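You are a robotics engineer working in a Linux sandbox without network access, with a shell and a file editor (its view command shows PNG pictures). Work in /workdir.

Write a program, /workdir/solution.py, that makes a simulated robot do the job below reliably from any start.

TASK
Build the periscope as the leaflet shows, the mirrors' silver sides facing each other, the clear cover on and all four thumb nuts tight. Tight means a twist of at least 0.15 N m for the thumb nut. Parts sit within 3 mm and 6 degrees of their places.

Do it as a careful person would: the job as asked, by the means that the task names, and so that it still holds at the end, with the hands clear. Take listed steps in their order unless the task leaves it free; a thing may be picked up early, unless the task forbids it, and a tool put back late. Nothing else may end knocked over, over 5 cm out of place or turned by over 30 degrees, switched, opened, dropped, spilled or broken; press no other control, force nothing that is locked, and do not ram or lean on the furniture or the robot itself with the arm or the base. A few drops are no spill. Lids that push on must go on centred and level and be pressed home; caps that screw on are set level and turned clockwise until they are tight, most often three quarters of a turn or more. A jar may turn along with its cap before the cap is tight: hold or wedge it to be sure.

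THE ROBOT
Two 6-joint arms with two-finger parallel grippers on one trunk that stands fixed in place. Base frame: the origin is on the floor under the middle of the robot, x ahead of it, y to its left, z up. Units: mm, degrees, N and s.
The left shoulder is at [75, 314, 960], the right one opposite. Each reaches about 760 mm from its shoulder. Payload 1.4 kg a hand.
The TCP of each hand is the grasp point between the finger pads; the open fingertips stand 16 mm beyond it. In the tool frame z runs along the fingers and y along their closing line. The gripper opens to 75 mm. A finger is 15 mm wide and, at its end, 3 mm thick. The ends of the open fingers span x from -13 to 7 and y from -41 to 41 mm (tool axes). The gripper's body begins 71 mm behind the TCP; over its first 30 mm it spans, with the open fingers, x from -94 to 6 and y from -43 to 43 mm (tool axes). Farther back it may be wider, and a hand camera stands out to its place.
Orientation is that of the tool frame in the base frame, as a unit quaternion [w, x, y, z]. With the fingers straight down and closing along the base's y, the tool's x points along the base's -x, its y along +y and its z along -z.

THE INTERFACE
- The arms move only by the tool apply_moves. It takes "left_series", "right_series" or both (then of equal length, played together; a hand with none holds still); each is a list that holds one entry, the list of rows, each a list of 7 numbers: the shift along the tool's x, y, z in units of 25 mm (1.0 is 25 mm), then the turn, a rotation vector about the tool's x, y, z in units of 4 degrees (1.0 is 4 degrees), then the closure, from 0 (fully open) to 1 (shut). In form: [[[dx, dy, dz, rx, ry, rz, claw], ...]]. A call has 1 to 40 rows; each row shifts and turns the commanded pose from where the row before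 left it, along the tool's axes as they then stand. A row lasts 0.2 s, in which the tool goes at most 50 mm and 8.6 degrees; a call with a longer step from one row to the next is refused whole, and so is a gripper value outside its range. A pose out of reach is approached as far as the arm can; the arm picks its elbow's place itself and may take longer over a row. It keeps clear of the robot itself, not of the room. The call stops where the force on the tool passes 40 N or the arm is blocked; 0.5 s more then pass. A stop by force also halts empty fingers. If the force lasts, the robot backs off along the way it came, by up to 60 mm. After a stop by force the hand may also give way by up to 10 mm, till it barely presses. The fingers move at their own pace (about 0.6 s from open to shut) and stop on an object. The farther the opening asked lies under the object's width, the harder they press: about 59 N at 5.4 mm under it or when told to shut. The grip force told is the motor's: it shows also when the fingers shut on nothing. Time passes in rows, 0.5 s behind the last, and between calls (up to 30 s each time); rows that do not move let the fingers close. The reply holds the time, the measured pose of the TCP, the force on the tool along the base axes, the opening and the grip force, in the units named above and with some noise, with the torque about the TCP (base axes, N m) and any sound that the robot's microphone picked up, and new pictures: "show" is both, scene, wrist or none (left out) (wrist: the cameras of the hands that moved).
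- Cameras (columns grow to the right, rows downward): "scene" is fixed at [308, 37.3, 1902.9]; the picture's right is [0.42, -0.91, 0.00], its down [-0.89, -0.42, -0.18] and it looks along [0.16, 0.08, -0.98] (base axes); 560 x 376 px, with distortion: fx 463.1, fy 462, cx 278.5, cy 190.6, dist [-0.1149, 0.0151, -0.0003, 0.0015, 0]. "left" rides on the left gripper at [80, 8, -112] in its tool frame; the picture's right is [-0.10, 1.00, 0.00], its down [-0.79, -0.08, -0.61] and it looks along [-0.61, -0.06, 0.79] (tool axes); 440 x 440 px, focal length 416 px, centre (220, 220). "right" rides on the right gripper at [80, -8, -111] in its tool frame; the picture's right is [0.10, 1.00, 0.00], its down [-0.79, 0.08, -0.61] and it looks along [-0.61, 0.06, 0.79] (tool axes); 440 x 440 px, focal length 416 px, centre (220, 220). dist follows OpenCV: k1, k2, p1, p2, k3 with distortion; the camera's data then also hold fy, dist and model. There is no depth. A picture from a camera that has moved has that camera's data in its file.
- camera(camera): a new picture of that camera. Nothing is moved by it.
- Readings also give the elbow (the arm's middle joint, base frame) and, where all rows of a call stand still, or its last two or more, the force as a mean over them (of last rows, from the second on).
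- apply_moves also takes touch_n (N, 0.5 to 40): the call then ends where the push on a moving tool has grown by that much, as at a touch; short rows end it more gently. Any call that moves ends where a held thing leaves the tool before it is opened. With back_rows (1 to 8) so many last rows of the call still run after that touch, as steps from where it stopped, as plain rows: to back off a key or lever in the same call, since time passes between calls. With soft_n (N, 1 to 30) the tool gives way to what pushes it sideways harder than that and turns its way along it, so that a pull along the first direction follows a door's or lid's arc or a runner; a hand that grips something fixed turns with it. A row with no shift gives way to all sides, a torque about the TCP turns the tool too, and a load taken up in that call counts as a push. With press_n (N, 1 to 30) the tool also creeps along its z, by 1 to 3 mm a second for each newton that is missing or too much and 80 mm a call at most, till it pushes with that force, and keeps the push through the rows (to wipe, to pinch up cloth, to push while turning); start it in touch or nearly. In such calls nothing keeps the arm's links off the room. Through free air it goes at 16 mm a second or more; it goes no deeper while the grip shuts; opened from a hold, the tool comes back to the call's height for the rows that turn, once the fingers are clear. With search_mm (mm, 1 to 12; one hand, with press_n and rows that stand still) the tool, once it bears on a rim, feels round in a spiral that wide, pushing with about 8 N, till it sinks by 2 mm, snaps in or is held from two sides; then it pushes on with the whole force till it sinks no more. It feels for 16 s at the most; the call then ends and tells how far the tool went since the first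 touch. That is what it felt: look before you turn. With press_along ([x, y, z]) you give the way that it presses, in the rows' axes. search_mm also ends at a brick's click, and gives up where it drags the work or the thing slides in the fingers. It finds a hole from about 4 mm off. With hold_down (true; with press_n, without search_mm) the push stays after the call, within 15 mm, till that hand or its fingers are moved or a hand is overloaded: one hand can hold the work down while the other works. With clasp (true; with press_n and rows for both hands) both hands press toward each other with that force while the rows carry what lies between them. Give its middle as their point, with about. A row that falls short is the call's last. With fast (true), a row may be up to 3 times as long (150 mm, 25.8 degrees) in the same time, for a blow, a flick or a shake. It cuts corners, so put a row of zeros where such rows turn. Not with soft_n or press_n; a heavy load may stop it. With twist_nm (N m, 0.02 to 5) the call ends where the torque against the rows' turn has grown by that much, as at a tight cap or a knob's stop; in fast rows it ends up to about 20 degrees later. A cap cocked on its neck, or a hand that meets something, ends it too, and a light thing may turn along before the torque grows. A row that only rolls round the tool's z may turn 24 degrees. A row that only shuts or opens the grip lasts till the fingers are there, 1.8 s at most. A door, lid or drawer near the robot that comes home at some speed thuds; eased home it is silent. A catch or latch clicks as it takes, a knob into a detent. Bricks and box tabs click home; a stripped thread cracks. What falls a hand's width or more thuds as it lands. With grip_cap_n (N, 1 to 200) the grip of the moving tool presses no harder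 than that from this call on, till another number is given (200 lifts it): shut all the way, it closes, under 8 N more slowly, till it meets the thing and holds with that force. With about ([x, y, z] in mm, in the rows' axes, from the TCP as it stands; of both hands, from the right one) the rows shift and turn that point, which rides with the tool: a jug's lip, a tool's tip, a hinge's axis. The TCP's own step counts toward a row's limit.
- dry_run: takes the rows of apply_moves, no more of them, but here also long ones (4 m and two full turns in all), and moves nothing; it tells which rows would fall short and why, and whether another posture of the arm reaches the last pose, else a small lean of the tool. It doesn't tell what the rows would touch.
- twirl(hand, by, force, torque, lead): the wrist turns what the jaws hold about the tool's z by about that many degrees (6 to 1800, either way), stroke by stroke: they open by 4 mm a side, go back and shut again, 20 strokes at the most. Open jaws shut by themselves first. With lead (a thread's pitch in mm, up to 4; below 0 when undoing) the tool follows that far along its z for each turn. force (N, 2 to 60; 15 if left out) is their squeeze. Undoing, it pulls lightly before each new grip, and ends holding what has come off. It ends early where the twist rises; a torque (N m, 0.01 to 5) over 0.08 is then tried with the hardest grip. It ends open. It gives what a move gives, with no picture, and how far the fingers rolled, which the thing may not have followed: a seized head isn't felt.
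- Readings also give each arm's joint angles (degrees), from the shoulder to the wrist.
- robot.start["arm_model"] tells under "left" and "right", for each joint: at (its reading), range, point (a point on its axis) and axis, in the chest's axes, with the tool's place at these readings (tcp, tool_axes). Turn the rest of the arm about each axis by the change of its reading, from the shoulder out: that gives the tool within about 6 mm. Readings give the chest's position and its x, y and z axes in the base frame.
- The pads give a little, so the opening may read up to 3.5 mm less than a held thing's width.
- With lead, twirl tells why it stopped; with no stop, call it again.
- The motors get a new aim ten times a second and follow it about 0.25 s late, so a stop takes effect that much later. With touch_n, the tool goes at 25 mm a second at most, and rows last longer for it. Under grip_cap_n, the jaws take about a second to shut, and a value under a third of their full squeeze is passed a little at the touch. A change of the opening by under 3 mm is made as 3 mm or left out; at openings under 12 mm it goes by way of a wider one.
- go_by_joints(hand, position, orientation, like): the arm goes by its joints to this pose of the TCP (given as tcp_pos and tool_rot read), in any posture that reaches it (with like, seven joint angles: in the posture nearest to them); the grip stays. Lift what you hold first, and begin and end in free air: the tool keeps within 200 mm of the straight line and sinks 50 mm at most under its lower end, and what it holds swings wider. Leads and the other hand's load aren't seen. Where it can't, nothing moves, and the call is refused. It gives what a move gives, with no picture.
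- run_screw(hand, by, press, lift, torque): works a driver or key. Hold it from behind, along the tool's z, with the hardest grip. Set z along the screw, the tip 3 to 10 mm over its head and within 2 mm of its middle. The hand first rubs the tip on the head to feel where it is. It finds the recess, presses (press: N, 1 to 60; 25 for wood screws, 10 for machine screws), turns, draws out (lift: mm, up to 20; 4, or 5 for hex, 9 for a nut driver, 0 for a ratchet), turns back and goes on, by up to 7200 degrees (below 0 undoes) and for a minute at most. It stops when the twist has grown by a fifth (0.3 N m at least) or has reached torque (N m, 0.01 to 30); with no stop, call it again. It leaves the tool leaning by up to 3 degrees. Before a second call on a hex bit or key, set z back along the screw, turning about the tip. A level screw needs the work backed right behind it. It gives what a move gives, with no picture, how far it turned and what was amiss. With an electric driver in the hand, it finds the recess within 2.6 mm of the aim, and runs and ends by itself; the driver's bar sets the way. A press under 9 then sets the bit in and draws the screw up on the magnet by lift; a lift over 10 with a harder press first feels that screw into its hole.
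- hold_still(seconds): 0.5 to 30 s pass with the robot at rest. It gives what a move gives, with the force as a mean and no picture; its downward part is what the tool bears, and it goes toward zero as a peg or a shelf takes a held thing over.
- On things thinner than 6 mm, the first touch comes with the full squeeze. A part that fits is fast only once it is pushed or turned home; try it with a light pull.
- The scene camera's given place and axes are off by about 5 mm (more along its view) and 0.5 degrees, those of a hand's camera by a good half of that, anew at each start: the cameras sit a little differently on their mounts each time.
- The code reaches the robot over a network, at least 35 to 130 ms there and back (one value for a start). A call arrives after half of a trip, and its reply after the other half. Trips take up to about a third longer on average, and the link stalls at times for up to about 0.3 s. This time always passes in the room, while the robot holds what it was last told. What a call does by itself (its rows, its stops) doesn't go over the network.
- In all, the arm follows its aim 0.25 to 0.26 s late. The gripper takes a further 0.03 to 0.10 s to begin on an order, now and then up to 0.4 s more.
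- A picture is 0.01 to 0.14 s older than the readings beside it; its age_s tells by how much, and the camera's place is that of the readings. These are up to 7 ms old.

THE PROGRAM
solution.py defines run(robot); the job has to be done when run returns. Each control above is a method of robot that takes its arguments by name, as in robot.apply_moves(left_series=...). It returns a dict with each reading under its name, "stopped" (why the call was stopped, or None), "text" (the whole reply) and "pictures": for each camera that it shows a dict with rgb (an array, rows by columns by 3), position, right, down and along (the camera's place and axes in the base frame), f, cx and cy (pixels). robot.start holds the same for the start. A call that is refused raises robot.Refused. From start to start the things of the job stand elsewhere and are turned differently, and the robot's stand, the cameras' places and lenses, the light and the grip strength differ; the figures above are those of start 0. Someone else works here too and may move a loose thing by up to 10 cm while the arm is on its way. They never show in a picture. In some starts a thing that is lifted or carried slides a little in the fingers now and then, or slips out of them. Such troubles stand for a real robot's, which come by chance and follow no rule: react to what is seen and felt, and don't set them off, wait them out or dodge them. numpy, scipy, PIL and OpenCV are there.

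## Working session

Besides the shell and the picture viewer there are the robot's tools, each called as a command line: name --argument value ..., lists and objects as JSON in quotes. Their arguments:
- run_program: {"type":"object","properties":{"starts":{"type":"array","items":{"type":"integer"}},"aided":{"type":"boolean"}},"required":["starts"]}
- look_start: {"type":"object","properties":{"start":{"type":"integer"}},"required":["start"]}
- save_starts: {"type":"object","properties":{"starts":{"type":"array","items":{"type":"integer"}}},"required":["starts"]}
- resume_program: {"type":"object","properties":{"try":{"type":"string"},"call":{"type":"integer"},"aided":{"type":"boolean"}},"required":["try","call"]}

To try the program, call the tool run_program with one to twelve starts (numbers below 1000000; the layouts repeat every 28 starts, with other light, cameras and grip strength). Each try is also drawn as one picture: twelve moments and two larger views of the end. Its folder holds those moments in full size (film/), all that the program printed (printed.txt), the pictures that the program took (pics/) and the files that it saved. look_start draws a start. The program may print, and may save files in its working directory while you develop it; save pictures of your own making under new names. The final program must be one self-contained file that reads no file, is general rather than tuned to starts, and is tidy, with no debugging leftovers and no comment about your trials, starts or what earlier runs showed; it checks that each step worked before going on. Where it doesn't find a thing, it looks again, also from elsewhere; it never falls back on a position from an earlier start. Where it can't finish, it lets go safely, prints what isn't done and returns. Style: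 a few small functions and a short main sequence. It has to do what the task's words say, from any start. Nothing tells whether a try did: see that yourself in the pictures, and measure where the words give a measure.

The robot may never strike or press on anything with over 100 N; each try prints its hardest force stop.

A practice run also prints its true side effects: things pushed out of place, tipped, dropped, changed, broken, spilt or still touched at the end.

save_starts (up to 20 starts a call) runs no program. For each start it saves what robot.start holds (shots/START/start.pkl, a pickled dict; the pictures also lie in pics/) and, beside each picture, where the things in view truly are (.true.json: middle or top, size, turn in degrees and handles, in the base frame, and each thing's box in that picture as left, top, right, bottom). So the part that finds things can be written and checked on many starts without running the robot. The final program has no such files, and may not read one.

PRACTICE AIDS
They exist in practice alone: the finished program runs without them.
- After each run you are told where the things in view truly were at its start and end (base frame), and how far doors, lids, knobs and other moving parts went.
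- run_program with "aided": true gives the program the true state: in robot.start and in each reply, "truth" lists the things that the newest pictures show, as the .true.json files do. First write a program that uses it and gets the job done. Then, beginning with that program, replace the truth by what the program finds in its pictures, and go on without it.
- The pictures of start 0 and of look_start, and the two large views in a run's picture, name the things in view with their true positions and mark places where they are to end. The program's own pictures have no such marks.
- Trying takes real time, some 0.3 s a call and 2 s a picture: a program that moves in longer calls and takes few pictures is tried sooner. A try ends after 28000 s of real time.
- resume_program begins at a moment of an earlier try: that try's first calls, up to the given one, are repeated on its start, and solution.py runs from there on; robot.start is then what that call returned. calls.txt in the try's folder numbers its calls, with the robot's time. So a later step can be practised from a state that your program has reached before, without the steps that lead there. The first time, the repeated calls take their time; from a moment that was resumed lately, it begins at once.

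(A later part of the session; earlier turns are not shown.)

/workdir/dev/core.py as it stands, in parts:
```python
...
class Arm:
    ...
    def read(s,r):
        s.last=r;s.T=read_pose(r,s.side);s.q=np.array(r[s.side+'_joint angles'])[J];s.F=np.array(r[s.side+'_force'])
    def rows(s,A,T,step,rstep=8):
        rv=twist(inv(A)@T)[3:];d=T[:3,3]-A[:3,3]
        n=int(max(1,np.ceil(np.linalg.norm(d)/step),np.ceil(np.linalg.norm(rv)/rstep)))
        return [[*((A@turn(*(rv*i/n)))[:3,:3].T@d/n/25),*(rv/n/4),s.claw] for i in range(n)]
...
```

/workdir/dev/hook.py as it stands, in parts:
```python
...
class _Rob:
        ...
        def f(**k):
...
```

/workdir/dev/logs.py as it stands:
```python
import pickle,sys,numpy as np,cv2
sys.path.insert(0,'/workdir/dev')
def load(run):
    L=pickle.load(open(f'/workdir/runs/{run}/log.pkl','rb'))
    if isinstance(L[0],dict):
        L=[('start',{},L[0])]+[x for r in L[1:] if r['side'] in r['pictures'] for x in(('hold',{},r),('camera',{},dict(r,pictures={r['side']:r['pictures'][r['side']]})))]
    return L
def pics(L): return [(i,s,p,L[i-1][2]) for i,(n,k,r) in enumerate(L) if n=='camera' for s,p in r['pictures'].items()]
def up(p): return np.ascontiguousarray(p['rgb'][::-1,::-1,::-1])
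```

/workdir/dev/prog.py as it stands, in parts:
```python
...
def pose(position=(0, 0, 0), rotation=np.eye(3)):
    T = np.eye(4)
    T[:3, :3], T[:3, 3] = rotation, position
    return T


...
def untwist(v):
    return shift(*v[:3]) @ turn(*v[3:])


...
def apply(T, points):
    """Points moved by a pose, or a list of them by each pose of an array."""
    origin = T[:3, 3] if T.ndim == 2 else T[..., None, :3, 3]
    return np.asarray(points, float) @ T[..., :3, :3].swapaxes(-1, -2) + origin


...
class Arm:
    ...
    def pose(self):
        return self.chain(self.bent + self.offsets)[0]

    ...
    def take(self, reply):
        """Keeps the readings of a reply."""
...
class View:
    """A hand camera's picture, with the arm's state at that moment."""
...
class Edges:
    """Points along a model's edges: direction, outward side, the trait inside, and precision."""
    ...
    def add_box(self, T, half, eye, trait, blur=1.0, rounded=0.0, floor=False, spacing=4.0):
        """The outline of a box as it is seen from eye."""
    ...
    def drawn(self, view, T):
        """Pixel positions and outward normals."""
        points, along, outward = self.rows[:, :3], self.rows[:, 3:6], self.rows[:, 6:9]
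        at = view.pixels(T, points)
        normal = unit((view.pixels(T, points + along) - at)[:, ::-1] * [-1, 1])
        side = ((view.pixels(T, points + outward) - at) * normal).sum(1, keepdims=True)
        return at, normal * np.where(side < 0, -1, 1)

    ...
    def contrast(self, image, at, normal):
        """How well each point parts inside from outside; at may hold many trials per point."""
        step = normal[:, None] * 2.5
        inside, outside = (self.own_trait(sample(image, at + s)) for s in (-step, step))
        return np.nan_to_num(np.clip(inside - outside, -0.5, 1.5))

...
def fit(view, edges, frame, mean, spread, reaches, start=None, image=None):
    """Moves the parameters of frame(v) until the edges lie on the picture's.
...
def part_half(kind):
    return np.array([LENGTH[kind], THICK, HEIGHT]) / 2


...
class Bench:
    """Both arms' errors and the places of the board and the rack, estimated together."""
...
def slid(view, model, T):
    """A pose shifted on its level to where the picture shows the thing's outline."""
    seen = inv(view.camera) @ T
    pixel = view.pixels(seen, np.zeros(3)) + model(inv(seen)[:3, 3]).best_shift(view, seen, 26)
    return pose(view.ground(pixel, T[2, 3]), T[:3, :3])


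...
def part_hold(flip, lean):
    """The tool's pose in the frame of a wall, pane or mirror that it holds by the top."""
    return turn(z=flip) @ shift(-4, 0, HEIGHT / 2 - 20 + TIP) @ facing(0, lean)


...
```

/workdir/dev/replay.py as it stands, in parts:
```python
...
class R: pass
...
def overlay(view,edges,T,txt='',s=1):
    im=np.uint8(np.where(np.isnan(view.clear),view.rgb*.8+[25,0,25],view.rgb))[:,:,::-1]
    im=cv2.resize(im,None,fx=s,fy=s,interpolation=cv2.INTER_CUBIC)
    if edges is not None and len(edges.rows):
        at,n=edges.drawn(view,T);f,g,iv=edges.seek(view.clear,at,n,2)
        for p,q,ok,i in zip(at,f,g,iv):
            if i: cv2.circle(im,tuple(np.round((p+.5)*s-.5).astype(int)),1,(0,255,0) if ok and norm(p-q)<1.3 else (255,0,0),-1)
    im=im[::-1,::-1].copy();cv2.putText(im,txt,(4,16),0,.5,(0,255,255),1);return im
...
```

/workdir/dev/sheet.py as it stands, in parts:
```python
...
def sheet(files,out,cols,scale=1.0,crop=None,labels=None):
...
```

```bash
cd /workdir; cat src/f_nuts.py src/g_main.py; cat dev/hook.py dev/build.py dev/d.sh
```

```text
# ---------------------------------------------------------------- finding the loose nuts

def off_tray(tray, point):
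    """How far a point lies outside a tray's outline; below zero inside."""
    return (abs(apply(inv(tray.pose), point)[:2]) - tray.half[:2]).max()


def spots_in(bench, view):
    """Points where a view may show loose nuts, and their pixels."""
    spots = []
    for pixel in dark_spots(view):
        on_mat = off_tray(bench.mat, view.ground(pixel, TABLE + 16)) < 0
        point = view.ground(pixel, (bench.mat.top if on_mat else TABLE) + 10)
        if norm(point - bench.right.root) < 760 and min(
                off_tray(tray, point) for tray in (bench.board, bench.rack)) > 0:
            spots.append((point, pixel))
    return spots


def look_for_nuts(bench, everywhere):
    """Lists the spots that may be nuts: sure ones first, of these the ones on the cover's board."""
    arm, mat = choose(bench, bench.right), bench.mat
    arm.claw = 0.0
    views = [arm.look_at(mat.pose[:3, 3] + [x, y, 0], 340, aside) for x, y, aside in (
        (0, 0, 0), (150, -40, 0), (150, -150, 20), (0, -130, -20), (-80, -150, -30))]
    if sum(bench.measure(view, mat, anywhere=False) for view in views) < 2:
        if not bench.find_mat(views):
            look_for_mat(bench)
    if everywhere:
        views += sweep(bench, arm)
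    points = [point for view in views for point, _ in spots_in(bench, view)]
    groups = []
    while points:
        near = max(([p for p in points if norm(p - q) < 22] for q in points), key=len)
        points = [p for p in points if not any(p is q for q in near)]
        groups.append((np.median(near, axis=0), len(near)))
    groups.sort(key=lambda group: (group[1] < 2, off_tray(mat, group[0]) > 0, group[0][0]))
    bench.spots = [point for point, count in groups if count > 1 or everywhere]
    say('spots', [(p.round(), n) for p, n in groups])


def examine(bench, point):
    """The pose of the nut near a point, or None; also the other spots that are seen near it."""
    arm = choose(bench, bench.right)
    arm.claw, views = 0.0, []
    for distance, aside in ((230, 40), (185, 0)):
        views.append(arm.look_at(point, distance, aside, TABLE + 62))
        bench.measure(views[-1], bench.mat, anywhere=False)
        spots = sorted(spots_in(bench, views[-1]), key=lambda spot: norm(spot[0] - point))
        if not spots or norm(spots[0][0] - point) > 35:
            return None, []
        point, pixel = spots[0]
    beyond = off_tray(bench.mat, point)
    grounds = [bench.mat.top] * int(beyond < 12) + [TABLE] * int(beyond > -12)
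    return find_nut(views, pixel, grounds), [other for other, _ in spots[1:]]


def next_nut(bench):
    for everywhere in (None, False, True):
        if everywhere is not None:
            look_for_nuts(bench, everywhere)
        while bench.spots:
            nut, others = examine(bench, bench.spots.pop(0))
            if nut is not None:
                return nut, others
    raise Failed("no loose nut is to be seen")


# ---------------------------------------------------------------- picking a nut up

NUT_OPENING, LEANS = 40, np.arange(-38, 45, 2)


def obstacles(bench, others):
    """The periscope and the other nuts, as blocks."""
    blocks = [(raised(bench.board.pose, 80), bench.board.half, 5)]
    return blocks + [(raised(pose(point), 14), np.zeros(2), 16) for point in others + bench.spots]


def steps_left(tilt):
    """About how many more grips a nut needs that is let go at this tilt."""
    return np.interp(tilt, [0, 20, 21, 67, 68, 90, 108, 109, 159, 160, 180],
                     [1, 1.5, 9, 9, 2.5, 2, 2.5, 9, 9, 3.5, 3])


def nut_grips(nut):
    """Grips by the rim or the faces: the nut's frame, the tool's pose, the width, and the share
    of the nut's side that the pads cover."""
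    rim = [(nut @ turn(z=angle), 1, 0.0, 2 * NUT_BODY[0]) for angle in range(0, 360, 10)]
    faces = [(nut, 2, -2.5, NUT_BODY[2] - NUT_COLLAR[1])]
    touched = {1: np.outer(np.linspace(-6, 6, 9), UP), 2: np.pad(ring(np.array([4, 4]), 4), ((0, 0), (0, 1)))}
    ways = np.array([turn(y=-lean) @ shift(x, 0, depth - TIP)
                     for lean, x, depth in product(range(-36, 55, 4), (-2, 1, 4), (1, 3.5, 6))])
    for (frame, axis, middle, width), sign in [*product(rim, [1]), *product(faces, (1, -1))]:
        closing = sign * frame[:3, axis]
        if abs(closing[2]) < 0.45:
            down = unit(closing * closing[2] - UP)
            tools = pose(apply(frame, UP * middle), np.c_[np.cross(closing, down), closing, down]) @ ways
            x, _, z = np.moveaxis(apply(inv(tools) @ frame, touched[axis]), -1, 0)
            shares = ((z < TIP - 1) & (x < 4.8) & (x > 0.89 * (z - TIP) - 4.3)).mean(1)
            yield from ((frame, T, width, share) for T, share in zip(tools, shares) if share > 0.4)


def choose_grip(bench, nut, others):
    """The grip that takes a nut safely and furthest toward standing flat side up.

    Returns the nut's frame, the tool's pose in it, the width, and the lean at which to set it down:
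    None if it is fit for a stud as it is."""
    frames, tools, widths, shares = map(np.array, zip(*nut_grips(nut)))
    known = max(apply(bench.mat.pose, corners(bench.mat.half))[:, 0].max() + 10, nut[0, 3] + 30)
    blocks = obstacles(bench, others) + [
        bench.mat.block, (shift(z=TABLE), np.full(2, 2000), 0),
        (shift(known + 500, 0, TABLE + 90), np.array([500, 2000]), 0)]
    room = bench.right.room(tools, raised(tools, 10))
    clear = np.full(len(tools), -9.0)
    clear[room > 0] = clearance(apply(tools[room > 0], hand_outline(NUT_OPENING)), blocks)
    holds = inv(frames) @ tools
    ups = holds[:, 2, :3] @ np.array([facing(0, lean)[2, :3] for lean in LEANS]).T
    steps = steps_left(np.degrees(np.arccos(np.clip(ups, -1, 1))))
    ready = (nut[2, 2] > 0.999) & (abs(tools[:, 2, 1]) < 0.05) & (tools[:, 2, 0] < 0.1)
    cost = np.where(ready, abs(tools[:, 2, 0]), steps.min(1))
    merit = (np.minimum(room, 4) + 5 * np.minimum(room - 1, 0) + np.minimum(clear, 3)
             + 4 * np.minimum(clear - 1.5, 0) + 4 * shares - 3 * abs(tools[:, 2, 1]) - 3 * cost)
    k = merit.argmax()
    say('grip', 'tilt %.0f' % np.degrees(np.arccos(min(nut[2, 2], 1))), nut[:3, 3], 'az %.0f lean %.0f side %.0f' % (bearing(-tools[k, :, 0]), -np.degrees(np.arcsin(tools[k, 2, 0])), np.degrees(np.arcsin(tools[k, 2, 1]))), 'room %.1f clear %.1f share %.2f cost %.2f w %.0f' % (room[k], clear[k], shares[k], cost[k], widths[k]), None if ready[k] else LEANS[steps[k].argmin()])
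    if room[k] < 0 or clear[k] < -3:
        raise Failed("a nut lies where the hand cannot take it")
    return frames[k], holds[k], widths[k], None if ready[k] else LEANS[steps[k].argmin()]


def take_nut(bench, nut, hold, width):
    """Lifts a nut; returns the tool's pose in its frame."""
    arm = bench.right
    arm.travel(arm.above(nut @ hold @ shift(z=-30), 25))
    arm.move(nut @ hold @ shift(z=-30))
    view = arm.look()
    bench.measure(view, bench.mat, anywhere=False)
    seen, share = locate([view], nut_edges, slid(view, nut_edges, nut), [3, 3, 3, 2, 2, 0.01])
    say('nut again', gap(nut, seen), share)
    if share < 0.5:
        leave(arm, 60)
        raise Failed("the nut was not where it had been")
    nut = pose(view.ground(view.pixels(inv(view.camera), seen[:3, 3]), (nut + seen)[2, 3] / 2), nut[:3, :3])
    stood = grasp(arm, nut @ hold, width, NUT_OPENING)
    arm.move(arm.above(stood, 15), step=8)
    leave(arm, 60)
    return hold @ untwist(twist(inv(nut @ hold) @ stood) * [1, 0, 1, 0, 1, 0])


def work_place(bench, others):
    """An upright pose on the cover's board where the hand has room to lean both ways."""
    places = np.array([pose(apply(bench.mat.pose, [x, y, 0])) @ turn(z=azimuth) for x, y, azimuth
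                       in product(range(-90, 91, 30), range(-60, 61, 30), range(-120, 121, 15))])
    tools = [raised(places, 12) @ facing(0, lean) @ shift(z=4 - TIP) for lean in (LEANS[0], 0, LEANS[-1])]
    blocks = obstacles(bench, others)
    clear = np.min([clearance(apply(T, hand_outline(NUT_OPENING)), blocks) for T in tools], axis=0)
    room = bench.right.room(*tools, *[raised(T, 40) for T in tools])
    merit = np.minimum(np.minimum(room, clear / 2), 8) - places[:, 0, 3] / 200
    k = merit.argmax()
    say('work place', places[k, :3, 3], bearing(places[k, :, 0]), room[k], clear[k])
    return places[k]


def set_down(bench, hold, lean, others):
    """Sets the held nut on the cover's board with the hand at some lean; returns where."""
    arm, place = bench.right, work_place(bench, others)
    tool = place @ facing(0, lean)
    nut = tool @ inv(hold)
    point = place[:3, 3] + UP * rest_height(np.degrees(np.arccos(np.clip(nut[2, 2], -1, 1))))
    tool = shift(*(point - nut[:3, 3])) @ tool
    arm.travel(arm.above(tool, 60))
    arm.settle(raised(tool, 5), 0.8, 2)
    arm.move(raised(tool, -1), step=3)
    say('set down', gap(tool, arm.pose), arm.force)
    arm.grip(NUT_OPENING)
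    arm.move(tool @ shift(z=-25), arm.above(tool @ shift(z=-25), 40))
    return point


def fetch_nut(bench):
    """Takes a nut, turning it flat side up first; returns the tool's pose in its frame."""
    nut, others = next_nut(bench)
    for _ in range(7):
        frame, hold, width, lean = choose_grip(bench, nut, others)
        hold = take_nut(bench, frame, hold, width)
        if lean is None:
            return hold
        nut, others = examine(bench, set_down(bench, hold, lean, others))
        if nut is None:
            break
    raise Failed("the nut could not be turned flat side up")


# ---------------------------------------------------------------- screwing the nuts on

STROKE, NUT_LOOSE, NUT_HOME = 70, 71.0, 65.5


def over_stud(arm, board_poses, stud, swing):
    """The hand's pose for turning a nut, swung from the arm's own direction."""
    point = apply(board_poses @ shift(*stud), [UP * (NUT_HOME + 12)])[..., 0, :]
    azimuth = bearing(np.moveaxis(point - arm.root, -1, 0)) + swing
    return level(np.stack([point[..., 0], point[..., 1], azimuth], -1), point[..., 2]) @ facing(0)


def stud_room(arm, board_poses, stud):
    return arm.room(*[raised(over_stud(arm, board_poses, stud, swing), 12)
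                      for swing in (-STROKE, 0, STROKE)])


def reach_stud(bench, studs):
    """One of these studs that the right hand can work on; the board is moved if there is none."""
    def rooms(poses):
        return np.sort([stud_room(bench.right, poses, stud) for stud in studs], axis=0)

    if rooms(bench.board.pose)[-1] < 2.5:
        bring(bench, bench.board, lambda poses, spare: rooms(poses)[-2:][0] > spare,
              lambda poses, spare: rooms(poses)[-1] > spare)
    return max(studs, key=lambda stud: stud_room(bench.right, bench.board.pose, stud))


def start_nut(bench, stud):
    """Fetches a nut and sets it on a stud."""
    arm, board = bench.right, bench.board
    hold = fetch_nut(bench)
    for _ in range(3):
        seats = np.array([shift(*stud, NUT_LOOSE) @ turn(z=angle) for angle in range(0, 360, 15)])
        tools = board.pose @ seats @ hold
        clear = clearance(apply(tools, hand_outline(NUT_OPENING)), [
            (board.pose @ COVER_SEAT @ raised(HANDLE_PLACE, HANDLE[2]), HANDLE, 0)])
        seat = seats[np.minimum(arm.room(tools, raised(tools, 15)), clear).argmax()]
        view = approach(bench, arm, board, seat @ hold, (60, 14), (inv(hold), np.full(3, 14)))
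        seen = in_hand(view, nut_edges, hold, [2, 0.3, 2, 0.2, 3, 0.01])
        say('in hand nut', None if seen is None else twist(inv(hold) @ seen))
        hold = hold if seen is None else seen
        if thread_on(bench, seat @ hold, STUD_TOP - NUT_COLLAR[1] - NUT_LOOSE):
            release(arm, NUT_OPENING, 40)
            board.nuts[stud] = False
            return
    raise Failed("the nut does not go onto its stud")


def nut_height(bench, view, stud):
    """How high the nut on a stud stands above the board, or None if there is none."""
    seat = bench.board.seen @ shift(*stud, (NUT_LOOSE + NUT_HOME) / 2)
    nut, share = locate([view], nut_edges, seat, [0.4, 0.4, 4, 1, 1, 0.01], (14, 9, 6))
    say('nut height', (inv(bench.board.seen) @ nut)[:3, 3], share)
    return (inv(bench.board.seen) @ nut)[2, 3] if share > 0.5 else None


def stroke(bench, stud):
    """Turns a nut clockwise once and goes back; tells whether it held against the twist."""
    arm = bench.right
    way = [over_stud(arm, bench.board.seen, stud, swing) for swing in np.linspace(STROKE, -STROKE, 22)]
    arm.settle(way[0], 0.6, 2)
    if not 2 * NUT_BODY[0] - 3.5 < arm.grip(0, GRIP) < 2 * NUT_BODY[0] + 1.5:
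        raise Failed("the grip missed the nut")
    held = arm.move(*way[1:], twist_nm=TWIST)["stopped"]
    reached = int(np.argmin([norm(gap(T, arm.pose)[3:]) for T in way]))
    say('stroke', reached, gap(way[reached], arm.pose), arm.opening, arm.reply['right_wrist_torque'], arm.force)
    arm.grip(36)
    arm.command = arm.reading
    arm.move(*way[reached::-1])
    return bool(held)


GRIP, TWIST = 25, 0.25


def tighten(bench, stud):
    arm, board = choose(bench, bench.right), bench.board
    arm.claw = 1 - NUT_OPENING / 75
    view = approach(bench, arm, board, inv(board.pose) @ over_stud(arm, board.pose, stud, STROKE), (45, 15))
    holds = 0
    for count in range(1, 28):
        if view is not None:
            height = nut_height(bench, view, stud)
            if height is None:
                del board.nuts[stud]
                raise Failed("the nut is not on its stud")
            if holds >= 2 and height < NUT_HOME + 1.5:
                board.nuts[stud] = True
                return leave(arm, 60)
        holds = holds + 1 if stroke(bench, stud) else 0
        view = arm.look() if holds or count % 3 == 0 else None
        bench.loosen(board, 2)
        if view is not None and not bench.measure(view, board, anywhere=False):
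            raise Failed("the board has moved")
    raise Failed("the nut does not get tight")


def fit_nut(bench):
    board = bench.board
    loose = [stud for stud, tight in board.nuts.items() if not tight]
    stud = reach_stud(bench, loose or [stud for stud in STUDS if stud not in board.nuts])
    if not loose:
        start_nut(bench, stud)
    tighten(bench, stud)


# ---------------------------------------------------------------- the job

def clear_hands(bench):
    """Opens the hands and lifts them away from the work."""
    for arm in (bench.left, bench.right):
        arm.command = arm.reading
        if arm.pose[2, 3] < 900:
            arm.grip(min(arm.opening + 14, 75))
            leave(arm, 910 - arm.pose[2, 3])
        arm.grip(75)


def attempt(bench, step, *details):
    """Does a step, starting it anew a few times if need be; tells whether it worked."""
    for _ in range(5):
        try:
            step(bench, *details)
            return True
        except (Failed, bench.robot.Refused) as trouble:
            print(f"{step.__name__}: {trouble}")
            say('FAILED', step.__name__, details, trouble)
            clear_hands(bench)
    return False


def job():
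    parts = [(f"the {GROOVES[k][0]} in groove {k + 1}", set_part, k) for k in range(len(GROOVES))]
    return [("finding the things", survey), *parts[:4], ("the rack in its place", put_rack_back),
            *parts[4:], ("the cover", fit_cover),
            *[(f"thumb nut {k + 1}", fit_nut) for k in range(len(STUDS))]]


def run(robot):
    bench, steps = Bench(robot), job()
    while steps and attempt(bench, *steps[0][1:]):
        say('DONE', steps.pop(0)[0])
        keep(bench, steps)
    for arm in (bench.left, bench.right):
        rest(arm)
    print("Not done: " + "; ".join(step[0] for step in steps) if steps else "The periscope is built.")
# ---- development hooks
import pickle as _pk, time as _time, traceback as _tb
np.set_printoptions(precision=2,suppress=True,linewidth=220)
_LOG=[];_OUT=[];_LAST=[];_N=[0]
def say(*a):
    with open('dbg.txt','a') as f: print(f'[{_N[0]}]',*a,file=f)
class _Rob:
    def __init__(s,r): s._r=r;s.start=r.start;s.Refused=r.Refused;_LOG.append(('start',{},r.start))
    def __getattr__(s,n):
        def f(**k):
            r=getattr(s._r,n)(**k);_LOG.append((n,k,r));_N[0]+=1
            ex=[l for l in r['text'].split('\n') if not l.startswith(('left_','right_','time_s','chest','left joints allow','right joints allow','taken','stops so far'))]
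            sd=k.get('hand') or ('left' if 'left_series' in k else 'right' if 'right_series' in k else None)
            o={a:b for a,b in k.items() if 'series' not in a}
            if sd and sd+'_tcp_pos' in r: 
                with open('calls2.txt','a') as g: print(_N[0],r.get('time_s'),n,sd[0],o,r[sd+'_tcp_pos'],'F',r[sd+'_force'],'M',r[sd+'_wrist_torque'],'op',r[sd+'_opening'],r[sd+'_grasp_force'],r['stopped'] or '',ex or '',file=g)
            if ex or r['stopped']: say('  !',n,o,r['stopped'],ex)
            return r
        return f
def overlay(view,edges,T,txt='',s=1):
    im=np.uint8(np.where(np.isnan(view.clear),view.rgb*.8+[25,0,25],view.rgb))[:,:,::-1]
    im=cv2.resize(im,None,fx=s,fy=s,interpolation=cv2.INTER_CUBIC)
    if edges is not None and len(edges.rows):
        at,n=edges.drawn(view,T);f,g,iv=edges.seek(view.clear,at,n,2)
        for p,q,ok,i in zip(at,f,g,iv):
            if i: cv2.circle(im,tuple(np.round((p+.5)*s-.5).astype(int)),1 if s>1 else 0,(0,255,0) if ok and norm(p-q)<1.3 else (255,0,0),-1)
    im=im[::-1,::-1].copy();cv2.putText(im,txt,(4,16),0,.5,(0,255,255),1);return im
_fit=fit
def fit(view,edges,frame,*a,**k):
    o=_fit(view,edges,frame,*a,**k);_LAST[:]=[view,edges,frame(o[0]),o[2],o[3]];return o
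_measure=Bench.measure
def _m(self,view,tray,*a,**k):
    old=tray.place.copy();ok=_measure(self,view,tray,*a,**k)
    say('measure',view.arm.side[0],tray.name,ok,_LAST[3:],tray.place,'d',tray.place-old,'local',gap(tray.pose,tray.seen) if ok else '')
    cv2.imwrite(f'o{_N[0]:04d}_{tray.name}.jpg',overlay(*_LAST[:3],f'{_N[0]} {tray.name} {ok}'));return ok
Bench.measure=_m
def truth(r,name): return [t for t in r.get('truth',[]) if name in t['name']]
def guarded(main):
    def run(robot):
        try: main(_Rob(robot))
        except Exception:
            say(_tb.format_exc());print(_tb.format_exc()[-700:])
        _pk.dump(_LOG,open('log.pkl','wb'))
    return run
if 'run' in globals(): run=guarded(run)
def _wrap(name,fmt):
    f=globals()[name]
    def g(*a,**k):
        r=f(*a,**k);say(name,*fmt(r,*a,**k));return r
    globals()[name]=g
_wrap('route',lambda r,b,t,s:(t.name,None) if r is None else (t.name,len(r),r[0],r[-1]))
_wrap('grasp',lambda r,arm,T,*a:(arm.side[0],gap(T,r),arm.opening))
_wrap('insert',lambda r,b,t,k,T,*a:(r,t.name,k))
_locate=locate
def locate(views,model,*a,**k):
    r=_locate(views,model,*a,**k)
    if len(views)==1: cv2.imwrite(f'o{_N[0]:04d}_loc.jpg',overlay(*_LAST[:3],f'{_N[0]} {r[1]:.2f}'))
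    return r

_fn=find_nut
def find_nut(views,*a):
    T=_fn(views,*a);say('find_nut',None if T is None else (T[:3,3],T[:3,2]))
    v=views[-1];cv2.imwrite(f'o{_N[0]:04d}_nut.jpg',overlay(v,None if T is None else nut_edges(apply(inv(T),v.camera[:3,3])),None if T is None else inv(v.camera)@T,f'{_N[0]}'));return T
_AK=('claw','balance','given_mount','command');_TK=('filled','covered','nuts','seen');_BK=('spread','cover','pulled','mirror_turned','spots')
def keep(b,steps):
    D=dict(start=_LOG[0][2],state=b.state,left=len(steps),n=_N[0],b={k:getattr(b,k) for k in _BK},
      arms=[{k:getattr(a,k) for k in _AK} for a in(b.left,b.right)],trays=[{k:getattr(a,k) for k in _TK} for a in(b.board,b.rack,b.mat)])
    _pk.dump(D,open(f'state_{_N[0]:04d}.pkl','wb'));say('TIME',b.left.reply['time_s'],b.right.reply['time_s'],'real %.0f cpu %.0f'%(_time.time()-_T0,_time.process_time()))
_T0=_time.time()
def restore(robot,f):
    D=_pk.load(open(f,'rb'));now=robot.start;robot.start=D['start'];_LOG[0]=('start',{},D['start']);b=Bench(robot);b.state[:]=D['state'];_N[0]=D['n']
    b.__dict__.update(D['b'])
    for o,d in zip((b.left,b.right,b.board,b.rack,b.mat),D['arms']+D['trays']): o.__dict__.update(d)
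    for a in(b.left,b.right): a.take(now);a.command=a.reading
    return b,job()[-D['left']:] if D['left'] else []
import sys,glob
src=''.join(open(f).read() for f in sorted(glob.glob('/workdir/src/*.py')))
open('/workdir/dev/prog.py','w').write(src+'\ndef say(*a): print(*a) if TALK else 0\nTALK=1\n')
if len(sys.argv)>1:
    src+='\n\n'+open('/workdir/dev/hook.py').read()
    for f in sys.argv[1:]:
        if f!='dev': src+='\n\n'+open(f).read()
open('/workdir/solution.py','w').write(src)
#!/bin/bash
# usage: d.sh run [from] [to] : filtered debug log
awk -v a=${2:-0} -v b=${3:-99999} '{n=substr($1,2)+0; if(n>=a&&n<=b)print}' /workdir/runs/$1/dbg.txt | grep -v "${4:-\] measure.*True}" | cut -c1-${W:-170}
```

```bash
cd /workdir; dev/d.sh 014_start0 500 560 xxxx | head -40; ls runs/014_start0 | grep -E "o05[2-9]" | head -30; cat dev/sheet.py; cat dev/h1.py; sed -n 500,508p runs/014_start0/calls.txt | cut -c1-200
```

```text
[501] insert True board 7
[504] measure l board True [176, 223] [469.67 127.15  36.72] d [-0.1  -1.16 -0.12] local [-0.07 -0.1   0.7  -0.    0.03 -0.01]
[504] seating 7 [-0.17 -0.17  0.34  0.31 -1.09 -0.1 ] 0.927710843373494
[504] DONE the mirror in groove 8
[504] TIME 615.8 82.2 real 950 cpu 22
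[523] grasp r [-0.18 -0.16 -0.37  0.07  0.31  0.08] 21.7
[528] measure r board False [82, 150] [469.67 127.15  36.72] d [0. 0. 0.] local 
[532] measure r board True [169, 212] [470.48 128.93  36.86] d [0.81 1.78 0.14] local [ 0.83  2.32  1.91  0.4  -0.13  0.1 ]
[536] measure r board False [80, 146] [470.48 128.93  36.86] d [0. 0. 0.] local 
[541] measure r board True [172, 222] [470.82 129.4   36.87] d [0.34 0.47 0.02] local [ 0.85  1.49  1.43  0.31 -0.1   0.  ]
[545] measure r board True [81, 147] [470.7  129.67  36.95] d [-0.12  0.28  0.07] local [-0.29  0.73 -0.29  0.09  0.04 -0.03]
[548] measure r board False [74, 137] [470.7  129.67  36.95] d [0. 0. 0.] local 
[552] measure r board True [175, 221] [470.79 129.74  36.96] d [0.09 0.07 0.01] local [ 0.64  1.03  1.51  0.27 -0.13  0.04]
[552] FAILED fit_cover () the board is not where the arm can work on it
[554]   ! apply_moves {'grip_cap_n': 200} None ['heard: thud, thud']
o0528_board.jpg
o0532_board.jpg
o0536_board.jpg
o0541_board.jpg
o0545_board.jpg
o0548_board.jpg
o0552_board.jpg
o0557_loc.jpg
o0560_loc.jpg
o0563_loc.jpg
o0566_loc.jpg
o0569_loc.jpg
o0572_loc.jpg
o0577_loc.jpg
o0580_loc.jpg
o0583_loc.jpg
o0586_loc.jpg
o0589_loc.jpg
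o0592_loc.jpg
o0597_loc.jpg
import cv2, numpy as np, sys
def sheet(files,out,cols,scale=1.0,crop=None,labels=None):
    ims=[]
    for i,f in enumerate(files):
        im=cv2.imread(f) if isinstance(f,str) else f
        if crop: im=im[crop[1]:crop[3],crop[0]:crop[2]]
        im=cv2.resize(im,None,fx=scale,fy=scale,interpolation=cv2.INTER_CUBIC if scale>1 else cv2.INTER_AREA)
        if labels: cv2.putText(im,str(labels[i]),(4,16),0,0.55,(0,255,255),2)
        ims.append(im)
    h=max(i.shape[0] for i in ims); w=max(i.shape[1] for i in ims)
    rows=(len(ims)+cols-1)//cols
    S=np.zeros((rows*h,cols*w,3),np.uint8)
    for i,im in enumerate(ims):
        S[i//cols*h:i//cols*h+im.shape[0],i%cols*w:i%cols*w+im.shape[1]]=im
    cv2.imwrite(out,S)
from replay import *
import re
from sheet import sheet
P.TALK=0
def part_hold_fit(view,kind,hold):
    T=inv(view.arm.mount)@inv(hold);eye=inv(T)[:3,3]
    edges=Edges();edges.add_box(np.eye(4),part_half(kind),eye,kind,rounded=1.5,floor=True,spacing=1)
    pts=apply(inv(hold),edges.rows[:,:3]);cross=abs(edges.rows[:,4])>.9
    edges.rows[~cross,10]=3
    edges.rows=edges.rows[cross|(pts[:,0]>12)]
    sp=np.diag(np.square([4,.3,4,.3,3,.3]))
    v,after,a,n=fit(view,edges,lambda v:inv(view.arm.mount)@untwist(v)@inv(hold),np.zeros(6),sp,(30,20,12,6,3,2),image=view.rgb)
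    return v,a/n,edges,inv(view.arm.mount)@untwist(v)@inv(hold),np.sqrt(np.diag(after))
ims=[]
for run in sys.argv[1:]:
    L=load(run);r=R();r.start=L[0][2];b=Bench(r);arm=b.left
    D=pickle.load(open(sorted(__import__('glob').glob(f'/workdir/runs/{run}/state*'))[0],'rb'));b.state[:]=D['state'];arm.balance=D['arms'][0]['balance']
    for m in re.finditer(r'\[(\d+)\] in hand (end wall|long wall|pane|mirror) (.*)',open(f'/workdir/runs/{run}/dbg.txt').read()):
        k,kind=int(m[1]),m[2];o=[]
        for j in (k-6,k-3,k):
            arm.take(L[j-1][2]);v=View(arm,L[j][2]['pictures']['left'])
            if j==k-6:
                arm.take(L[k-1][2]);pitch=-np.degrees(np.arcsin(arm.pose[2,0]));lean=min((0,10,20),key=lambda l:min(abs(pitch-l-5)-.1*(kind!='pane'),abs(pitch-l+5)+5*(kind!='pane')) if kind=='pane' else abs(pitch-l+5))
            x=part_hold_fit(v,kind,part_hold(0,lean));o.append(f'{x[0][[0,2,4]]} {x[1]:.2f}')
        print(k,kind,'pitch %.0f'%pitch,lean,*o,x[4][[0,2,4]])
        v.clear=v.rgb;ims.append(overlay(v,x[2],x[3],s=2)[100:,370:540])
sheet(ims[:7]+ims[-9:-7]+ims[-7:-6],'/workdir/v/a.png',10,1)
500 611.7 s apply_moves
501 613.3 s apply_moves
502 614.7 s apply_moves
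503 615.8 s hold_still
504 615.9 s camera
505 621.8 s apply_moves
506 625.8 s apply_moves
507 626.9 s hold_still
508 627.0 s camera
```

```bash
cd /workdir/dev; python -c "
from sheet import sheet
r='/workdir/runs/014_start0/'
sheet([r+f for f in ('o0528_board.jpg','o0532_board.jpg','o0545_board.jpg','o0548_board.jpg')],'/workdir/v/a.png',2,1.4)"; cat replay.py
```

```text
import sys;sys.path.insert(0,'/workdir/dev')
from logs import *
import prog as P, lay, os
from prog import *
np.set_printoptions(precision=2,suppress=True,linewidth=200)
class R: pass
def views(run,upto=18):
    """calibrate on the first pictures, return bench and all views"""
    L=load(run);r=R();r.start=L[0][2];b=Bench(r);V={};ok={}
    for i,side,p,rep in pics(L):
        arm=getattr(b,side);arm.take(rep);v=View(arm,p)
        if not ok.get(side):
            arm.balance=arm.balance*v.balance();ok[side]=b.find_mount(v);v=View(arm,p)
        if i<=upto:
            b.measure(v,b.board)
            if side=='left': b.measure(v,b.rack)
        V[i]=v
        if i==26: print(run,'mat',b.find_mat([w for w in V.values() if w.arm is b.right]),b.mat.place,[t['centre'][:2]+[t['yaw']+90] for t in lay.get(lay.layout(int(run.split('start')[1])),'cover board')])
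    return b,V
def overlay(view,edges,T,txt='',s=1):
    im=np.uint8(np.where(np.isnan(view.clear),view.rgb*.8+[25,0,25],view.rgb))[:,:,::-1]
    im=cv2.resize(im,None,fx=s,fy=s,interpolation=cv2.INTER_CUBIC)
    if edges is not None and len(edges.rows):
        at,n=edges.drawn(view,T);f,g,iv=edges.seek(view.clear,at,n,2)
        for p,q,ok,i in zip(at,f,g,iv):
            if i: cv2.circle(im,tuple(np.round((p+.5)*s-.5).astype(int)),1,(0,255,0) if ok and norm(p-q)<1.3 else (255,0,0),-1)
    im=im[::-1,::-1].copy();cv2.putText(im,txt,(4,16),0,.5,(0,255,255),1);return im
class Still(View):
    camera=None
    def __init__(s,t):
        s.i,s.side,rgb,s.bent,s.opening,s.f,s.centre,s.camera,s.mount,m=t
        s.rgb=rgb.astype(np.float32);s.clear=s.rgb.copy();s.clear[m]=np.nan
def stills():
    D=pickle.load(open('/workdir/dev/d007.pkl','rb'))
    return {s:[Still(t) for t in D[s][0]] for s in D}
```

View /workdir/v/a.png

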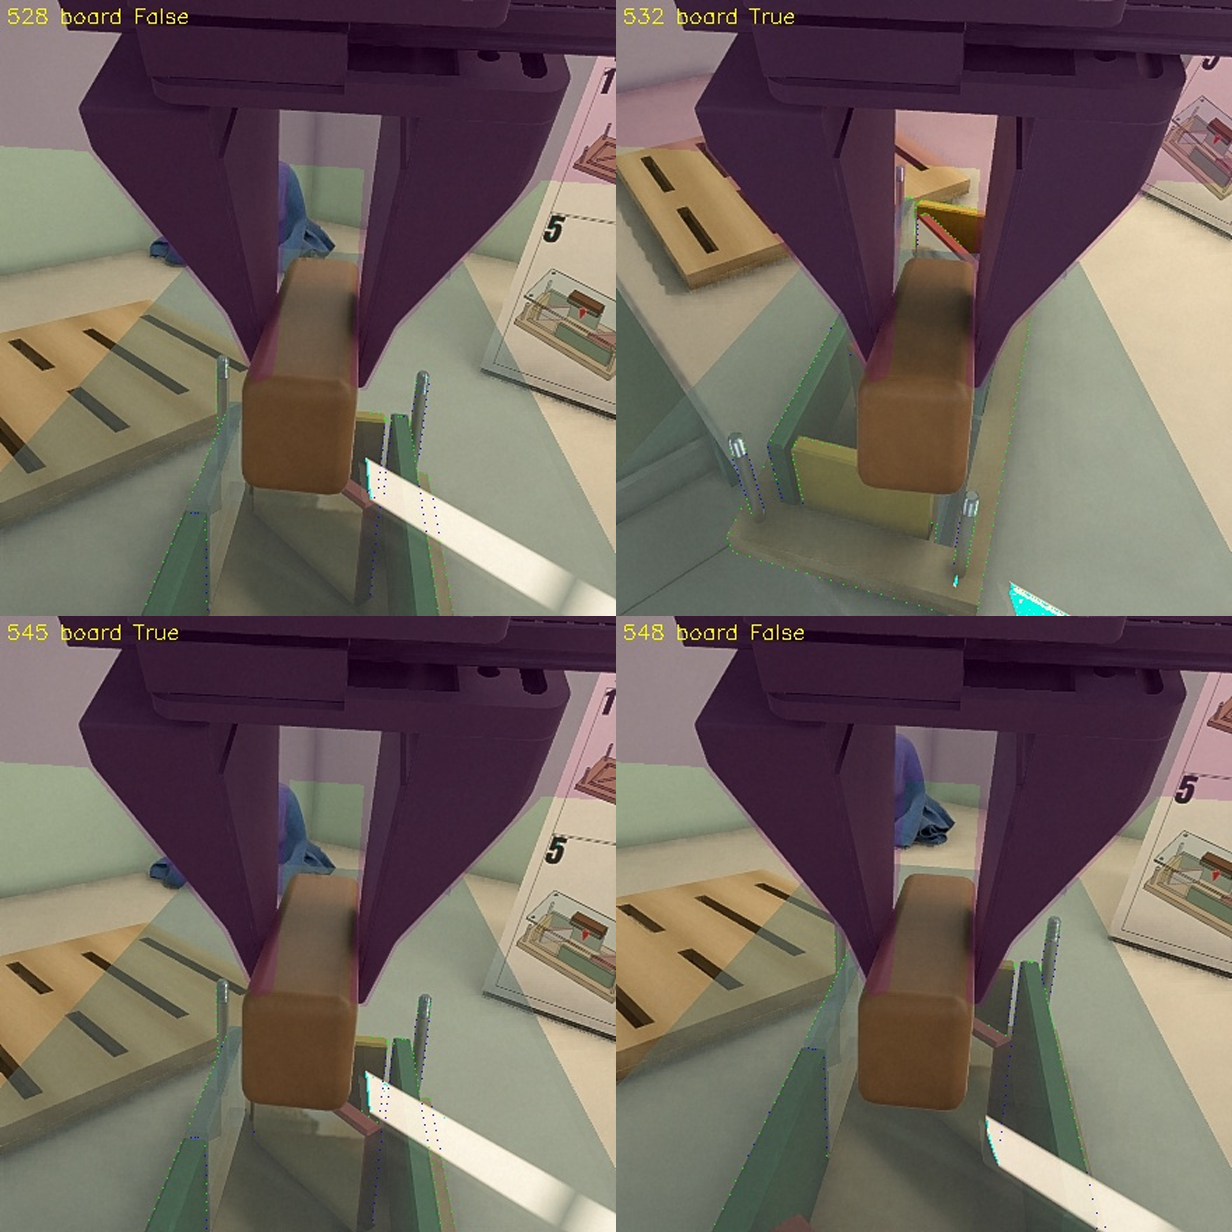

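```bash
cd /workdir; dev/d.sh 014_start0 60 200 | head -60; cat dev/r1.py | head -40
```

```text
[67] grasp l [-0.41 -0.56 -0.72 -0.01  0.16 -0.01] 16.2
[95] grasp l [-0.52 -0.63 -2.12 -0.03  0.4  -0.11] 7.2
[105] in hand end wall [-2.22  0.07  1.31  0.05  0.18 -0.06]
[112]   corner 0 [-6.48 -0.27  8.33 -0.08  5.11 -0.14] [ 0.  -0.2  2.4]
[116] insert True board 0
[119] seating 0 [-0.02 -0.06 -0.35  0.24  1.05 -0.19] 0.9803921568627451
[119] DONE the end wall in groove 1
[119] TIME 167.5 82.2 real 231 cpu 12
[135] grasp l [-0.62  0.03 -1.19 -0.16  0.04  0.19] 7.2
[145] in hand end wall [ 0.36  0.   -1.09 -0.1   0.77  0.02]
[154]   corner 0 [ 6.14 -0.    7.34 -0.1  -4.97  0.03] [-1.2  0.3  1.3]
[157] insert False board 1
[166] in hand end wall [ 0.32  0.01 -1.08 -0.11  3.33  0.04]
[174]   corner 0 [ 5.64 -0.27  8.33 -0.06 -5.07  0.01] [ 0.2 -0.6  1.5]
[178] insert True board 1
[181] seating 1 [-0.09  0.04  0.22 -0.53 -0.88  0.19] 0.9873417721518988
[181] DONE the end wall in groove 2
[181] TIME 237.7 82.2 real 351 cpu 13
[181] route rack 4 [551.28 393.67   0.68] [521.28 393.67  -5.32]
[194] grasp l [-0.19 -0.14  0.36  0.18  0.24 -0.03] 7.2
import json,glob,numpy as np
for s in range(28):
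    things={}
    for f in glob.glob(f'shots/{s}/pics/*.true.json'):
        d=json.load(open(f))
        d=d if isinstance(d,list) else d.get('things',d)
        for t in d:
            p=t.get('middle') or t.get('top')
            things[(t['name'],tuple(np.round(p)))]=t
    if s==0:
        for t in things.values(): print(t)
    g=lambda n:[(tuple(int(x) for x in k[1]),t.get('turn')) for k,t in things.items() if n in k[0]]
    print(s,'rack',g('rack'),'board',g('grooved'),'cb',g('cover board'),'cover',g('periscope cover'))
```

```bash
cd /workdir/dev; cat > h2.py <<'EOF'
from replay import *
import re,glob
from sheet import sheet
P.TALK=0
def part_in_hand(view, kind, hold):
    """The tool's pose in the frame of the part that it holds, which may have slid."""
    def frame(v):
        return inv(hold @ untwist(v) @ view.arm.mount)

    edges = Edges()
    edges.add_box(np.eye(4), part_half(kind), inv(frame(np.zeros(6)))[:3, 3], kind, rounded=1.5,
                  floor=True, spacing=1)
    ends = abs(edges.rows[:, 4]) > 0.9
    edges.rows[~ends, 10] = 3
    edges.rows = edges.rows[ends | (apply(inv(hold), edges.rows[:, :3])[:, 0] > 12)]
    spread = np.diag(np.square([3, 0.3, 4, 0.3, 2.5, 0.3]))
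    fits = []
    for z,p in product((0, -4, -8),(0,-5,5)):
        v, _, agree, seen = fit(view, edges, frame, np.zeros(6), spread, (12, 6, 3, 2), [0, 0, z, 0, p, 0], view.rgb)
        at, normal = edges.drawn(view, frame(v))
        c=edges.contrast(view.rgb, at[:,None], normal)[:,0]
        fits.append(((c/edges.rows[:,10]).sum()/(1/edges.rows[:,10]).sum()-0.005*v@inv(spread)@v,agree/seen, v))
    s,a,v=max(fits,key=lambda f:f[0])
    return v,s,a,edges,frame(v)
ims=[]
for run in sys.argv[1:]:
    L=load(run);r=R();r.start=L[0][2];b=Bench(r);arm=b.left
    D=pickle.load(open(sorted(glob.glob(f'/workdir/runs/{run}/state*'))[0],'rb'));b.state[:]=D['state'];arm.balance=D['arms'][0]['balance']
    txt=open(f'/workdir/runs/{run}/dbg.txt').read()
    for m in re.finditer(r'\[(\d+)\] in hand (end wall|long wall|pane|mirror) (.*)',txt):
        k,kind=int(m[1]),m[2];o=[]
        g=list(re.finditer(r'\[(\d+)\] grasp l (.*)',txt[:m.start()]))[-1];arm.take(L[int(g[1])][2]);lean=round(-np.degrees(np.arcsin(arm.pose[2,0]))/10)*10
        for j in (k-6,k-3,k):
            arm.take(L[j-1][2]);v=View(arm,L[j][2]['pictures']['left'])
            x=part_in_hand(v,kind,part_hold(0,lean));o.append(f'{x[0][[0,2,4]]} {x[1]:.2f} {x[2]:.2f}')
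        print(k,kind,lean,*o,g[2][:20])
        v.clear=v.rgb;ims.append(overlay(v,x[3],x[4],s=2)[100:,370:540])
sheet(ims[:10],'/workdir/v/a.png',10,1)
EOF
python build.py >/dev/null; time python h2.py 014_start0 014_start7 013_start0 013_start7 2>&1 | cut -c1-200
```

```text
105 end wall 20 [-1.39  3.8   0.47] 1.48 0.98 [-1.21  3.75  0.31] 1.43 0.94 [-1.28  3.61  0.61] 1.47 0.93 [-0.52 -0.63 -2.12 -
145 end wall 0 [0.83 0.44 0.31] 1.44 1.00 [0.5  0.53 0.71] 1.46 1.00 [0.47 0.53 0.75] 1.50 1.00 [-0.62  0.03 -1.19 -
166 end wall 0 [1.15 0.1  2.51] 1.38 0.98 [0.95 0.16 2.8 ] 1.42 1.00 [1.2  0.03 2.55] 1.49 0.99 [-0.62  0.03 -1.19 -
231 long wall 20 [2.01 1.75 3.11] 0.92 0.97 [1.51 0.07 1.05] 0.90 1.00 [1.49 0.15 1.02] 0.95 1.00 [-1.   -0.62 -0.77  
314 long wall 20 [ 0.41 -0.43  0.81] 0.85 1.00 [ 0.52 -0.54  0.81] 0.91 0.93 [ 0.47 -0.59  0.87] 0.87 0.99 [ 1.06  0.57  0.02 -
374 pane 0 [0.26 0.23 1.7 ] 1.48 1.00 [0.26 0.6  1.48] 1.45 0.95 [0.27 0.73 1.2 ] 1.22 0.88 [-0.68 -0.41 -1.1   
413 pane 0 [-0.46  0.96  0.69] 1.38 0.99 [-0.37  0.88  0.64] 1.44 0.98 [-0.6   0.64  1.06] 1.44 1.00 [-0.04 -0.07 -0.52  
452 mirror 0 [-1.91  0.75  0.29] 1.50 0.94 [-1.94  0.72  0.39] 1.50 0.96 [-1.99  0.71  0.48] 1.35 0.97 [ 0.61  0.64  0.25  
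494 mirror 0 [ 0.32 -0.1   0.9 ] 1.50 0.95 [ 0.39 -0.16  0.9 ] 1.37 0.97 [ 0.25 -0.04  0.93] 1.37 0.94 [ 1.13 -0.04  0.29 -
105 end wall 10 [-1.54 -4.62  1.  ] 1.48 0.99 [-1.62 -4.44  1.08] 1.45 0.95 [-1.66 -4.45  1.1 ] 1.43 0.96 [-0.02  0.03 -0.64 -
124 end wall 10 [-1.6  -4.59  1.11] 1.47 0.98 [-1.65 -3.97  0.95] 1.40 0.96 [-2.72  4.23 -0.8 ] 1.34 0.85 [-0.02  0.03 -0.64 -
143 end wall 10 [-1.56 -4.51  1.04] 1.41 0.94 [-1.61 -4.4   1.14] 1.44 0.95 [-1.71 -4.41  1.25] 1.43 0.99 [-0.02  0.03 -0.64 -
167 end wall 10 [-1.62 -4.54  1.24] 1.49 1.00 [-1.64 -4.51  1.21] 1.49 1.00 [-1.6  -4.54  1.23] 1.48 0.99 [-0.02  0.03 -0.64 -
185 end wall 10 [-1.61 -4.56  1.3 ] 1.49 1.00 [-1.44 -4.61  1.11] 1.49 0.99 [-1.47 -4.63  1.18] 1.49 0.95 [-0.02  0.03 -0.64 -
203 end wall 10 [-1.42 -4.72  1.72] 1.49 1.00 [-1.24 -4.81  1.5 ] 1.48 1.00 [-1.27 -4.79  1.57] 1.49 0.98 [-0.02  0.03 -0.64 -
242 end wall 10 [0.6  1.22 1.19] 1.47 0.96 [0.65 1.2  1.17] 1.48 0.95 [0.63 1.27 1.2 ] 1.41 1.00 [-0.5  -0.1  -0.08 -
Traceback (most recent call last):
  File "/workdir/dev/h2.py", line 28, in <module>
    D=pickle.load(open(sorted(glob.glob(f'/workdir/runs/{run}/state*'))[0],'rb'));b.state[:]=D['state'];arm.balance=D['arms'][0]['balance']
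                       ~~~~~~~~~~~~~~~~~~~~~~~~~~~~~~~~~~~~~~~~~~~~~~~~^^^
IndexError: list index out of range
real	0m2.775s
user	0m2.701s
sys	0m0.229s
```

```bash
cd /workdir/dev; cat k1.py lay.py | head -90
```

```text
import pickle,numpy as np
from scipy.spatial.transform import Rotation as Rot
np.set_printoptions(precision=2,suppress=True,linewidth=200)
def Rq(q): return Rot.from_quat([q[1],q[2],q[3],q[0]]).as_matrix()
def fk(m,q):
    R=np.eye(3);p=np.zeros(3)
    for a,pt,at,qq in zip(m['axis'],m['point'],m['at'],q):
        a=np.array(a);pt=np.array(pt)
        if not a.any(): continue
        Rj=Rot.from_rotvec(a/np.linalg.norm(a)*(qq-at),degrees=True).as_matrix()
        p=p+R@(pt-Rj@pt);R=R@Rj
    return R@np.array(m['tool_axes']).T,R@m['tcp']+p+[0,0,960]
s=pickle.load(open('shots/0/start.pkl','rb'))
L=pickle.load(open('runs/004_start0/log.pkl','rb'))
for r in L[26:]:
    for sd in ['left','right']:
        if sd not in r['pictures']: continue
        R,p=fk(s['arm_model'][sd],r[sd+'_joint angles'])
        print(sd,p-r[sd+'_tcp_pos'],Rot.from_matrix(R@Rq(r[sd+'_tool_rot']).T).as_rotvec(degrees=True))
for n in range(0,28,5):
    s=pickle.load(open(f'shots/{n}/start.pkl','rb'))
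    for sd in ['left','right']:
        R,p=fk(s['arm_model'][sd],[0,0,0,90,0,90,0])
        c=s['pictures'][sd];Rt=Rq(s[sd+'_tool_rot'])
        print(n,sd,p,Rot.from_matrix(R).as_rotvec(degrees=True),Rt.T@(c['position']-s[sd+'_tcp_pos']),Rot.from_matrix(Rt.T@np.c_[c['right'],c['down'],c['along']]).as_rotvec(degrees=True))
print(L[-1]['truth'][:2])
print(L[29]['text'])
import json,glob,numpy as np
def layout(s):
    things={}
    for f in glob.glob(f'/workdir/shots/{s}/pics/*.true.json'):
        for t in json.load(open(f))['things']:
            things[(t['name'],tuple(t['centre']))]=t
    return list(things.values())
def get(L,n): return [t for t in L if n in t['name']]
if __name__=='__main__':
  for s in range(28):
    L=layout(s)
    g=lambda n:' '.join('(%d,%d|%d%s)'%(*t['centre'][:2],t['yaw'],' t%d'%t['tilt'] if t['tilt'] else '') for t in get(L,n))
    print(s,'R',g('rack'),'B',g('grooved'),'cb',g('cover board'),'C',g('periscope cover'),'N',g('nut'))
```

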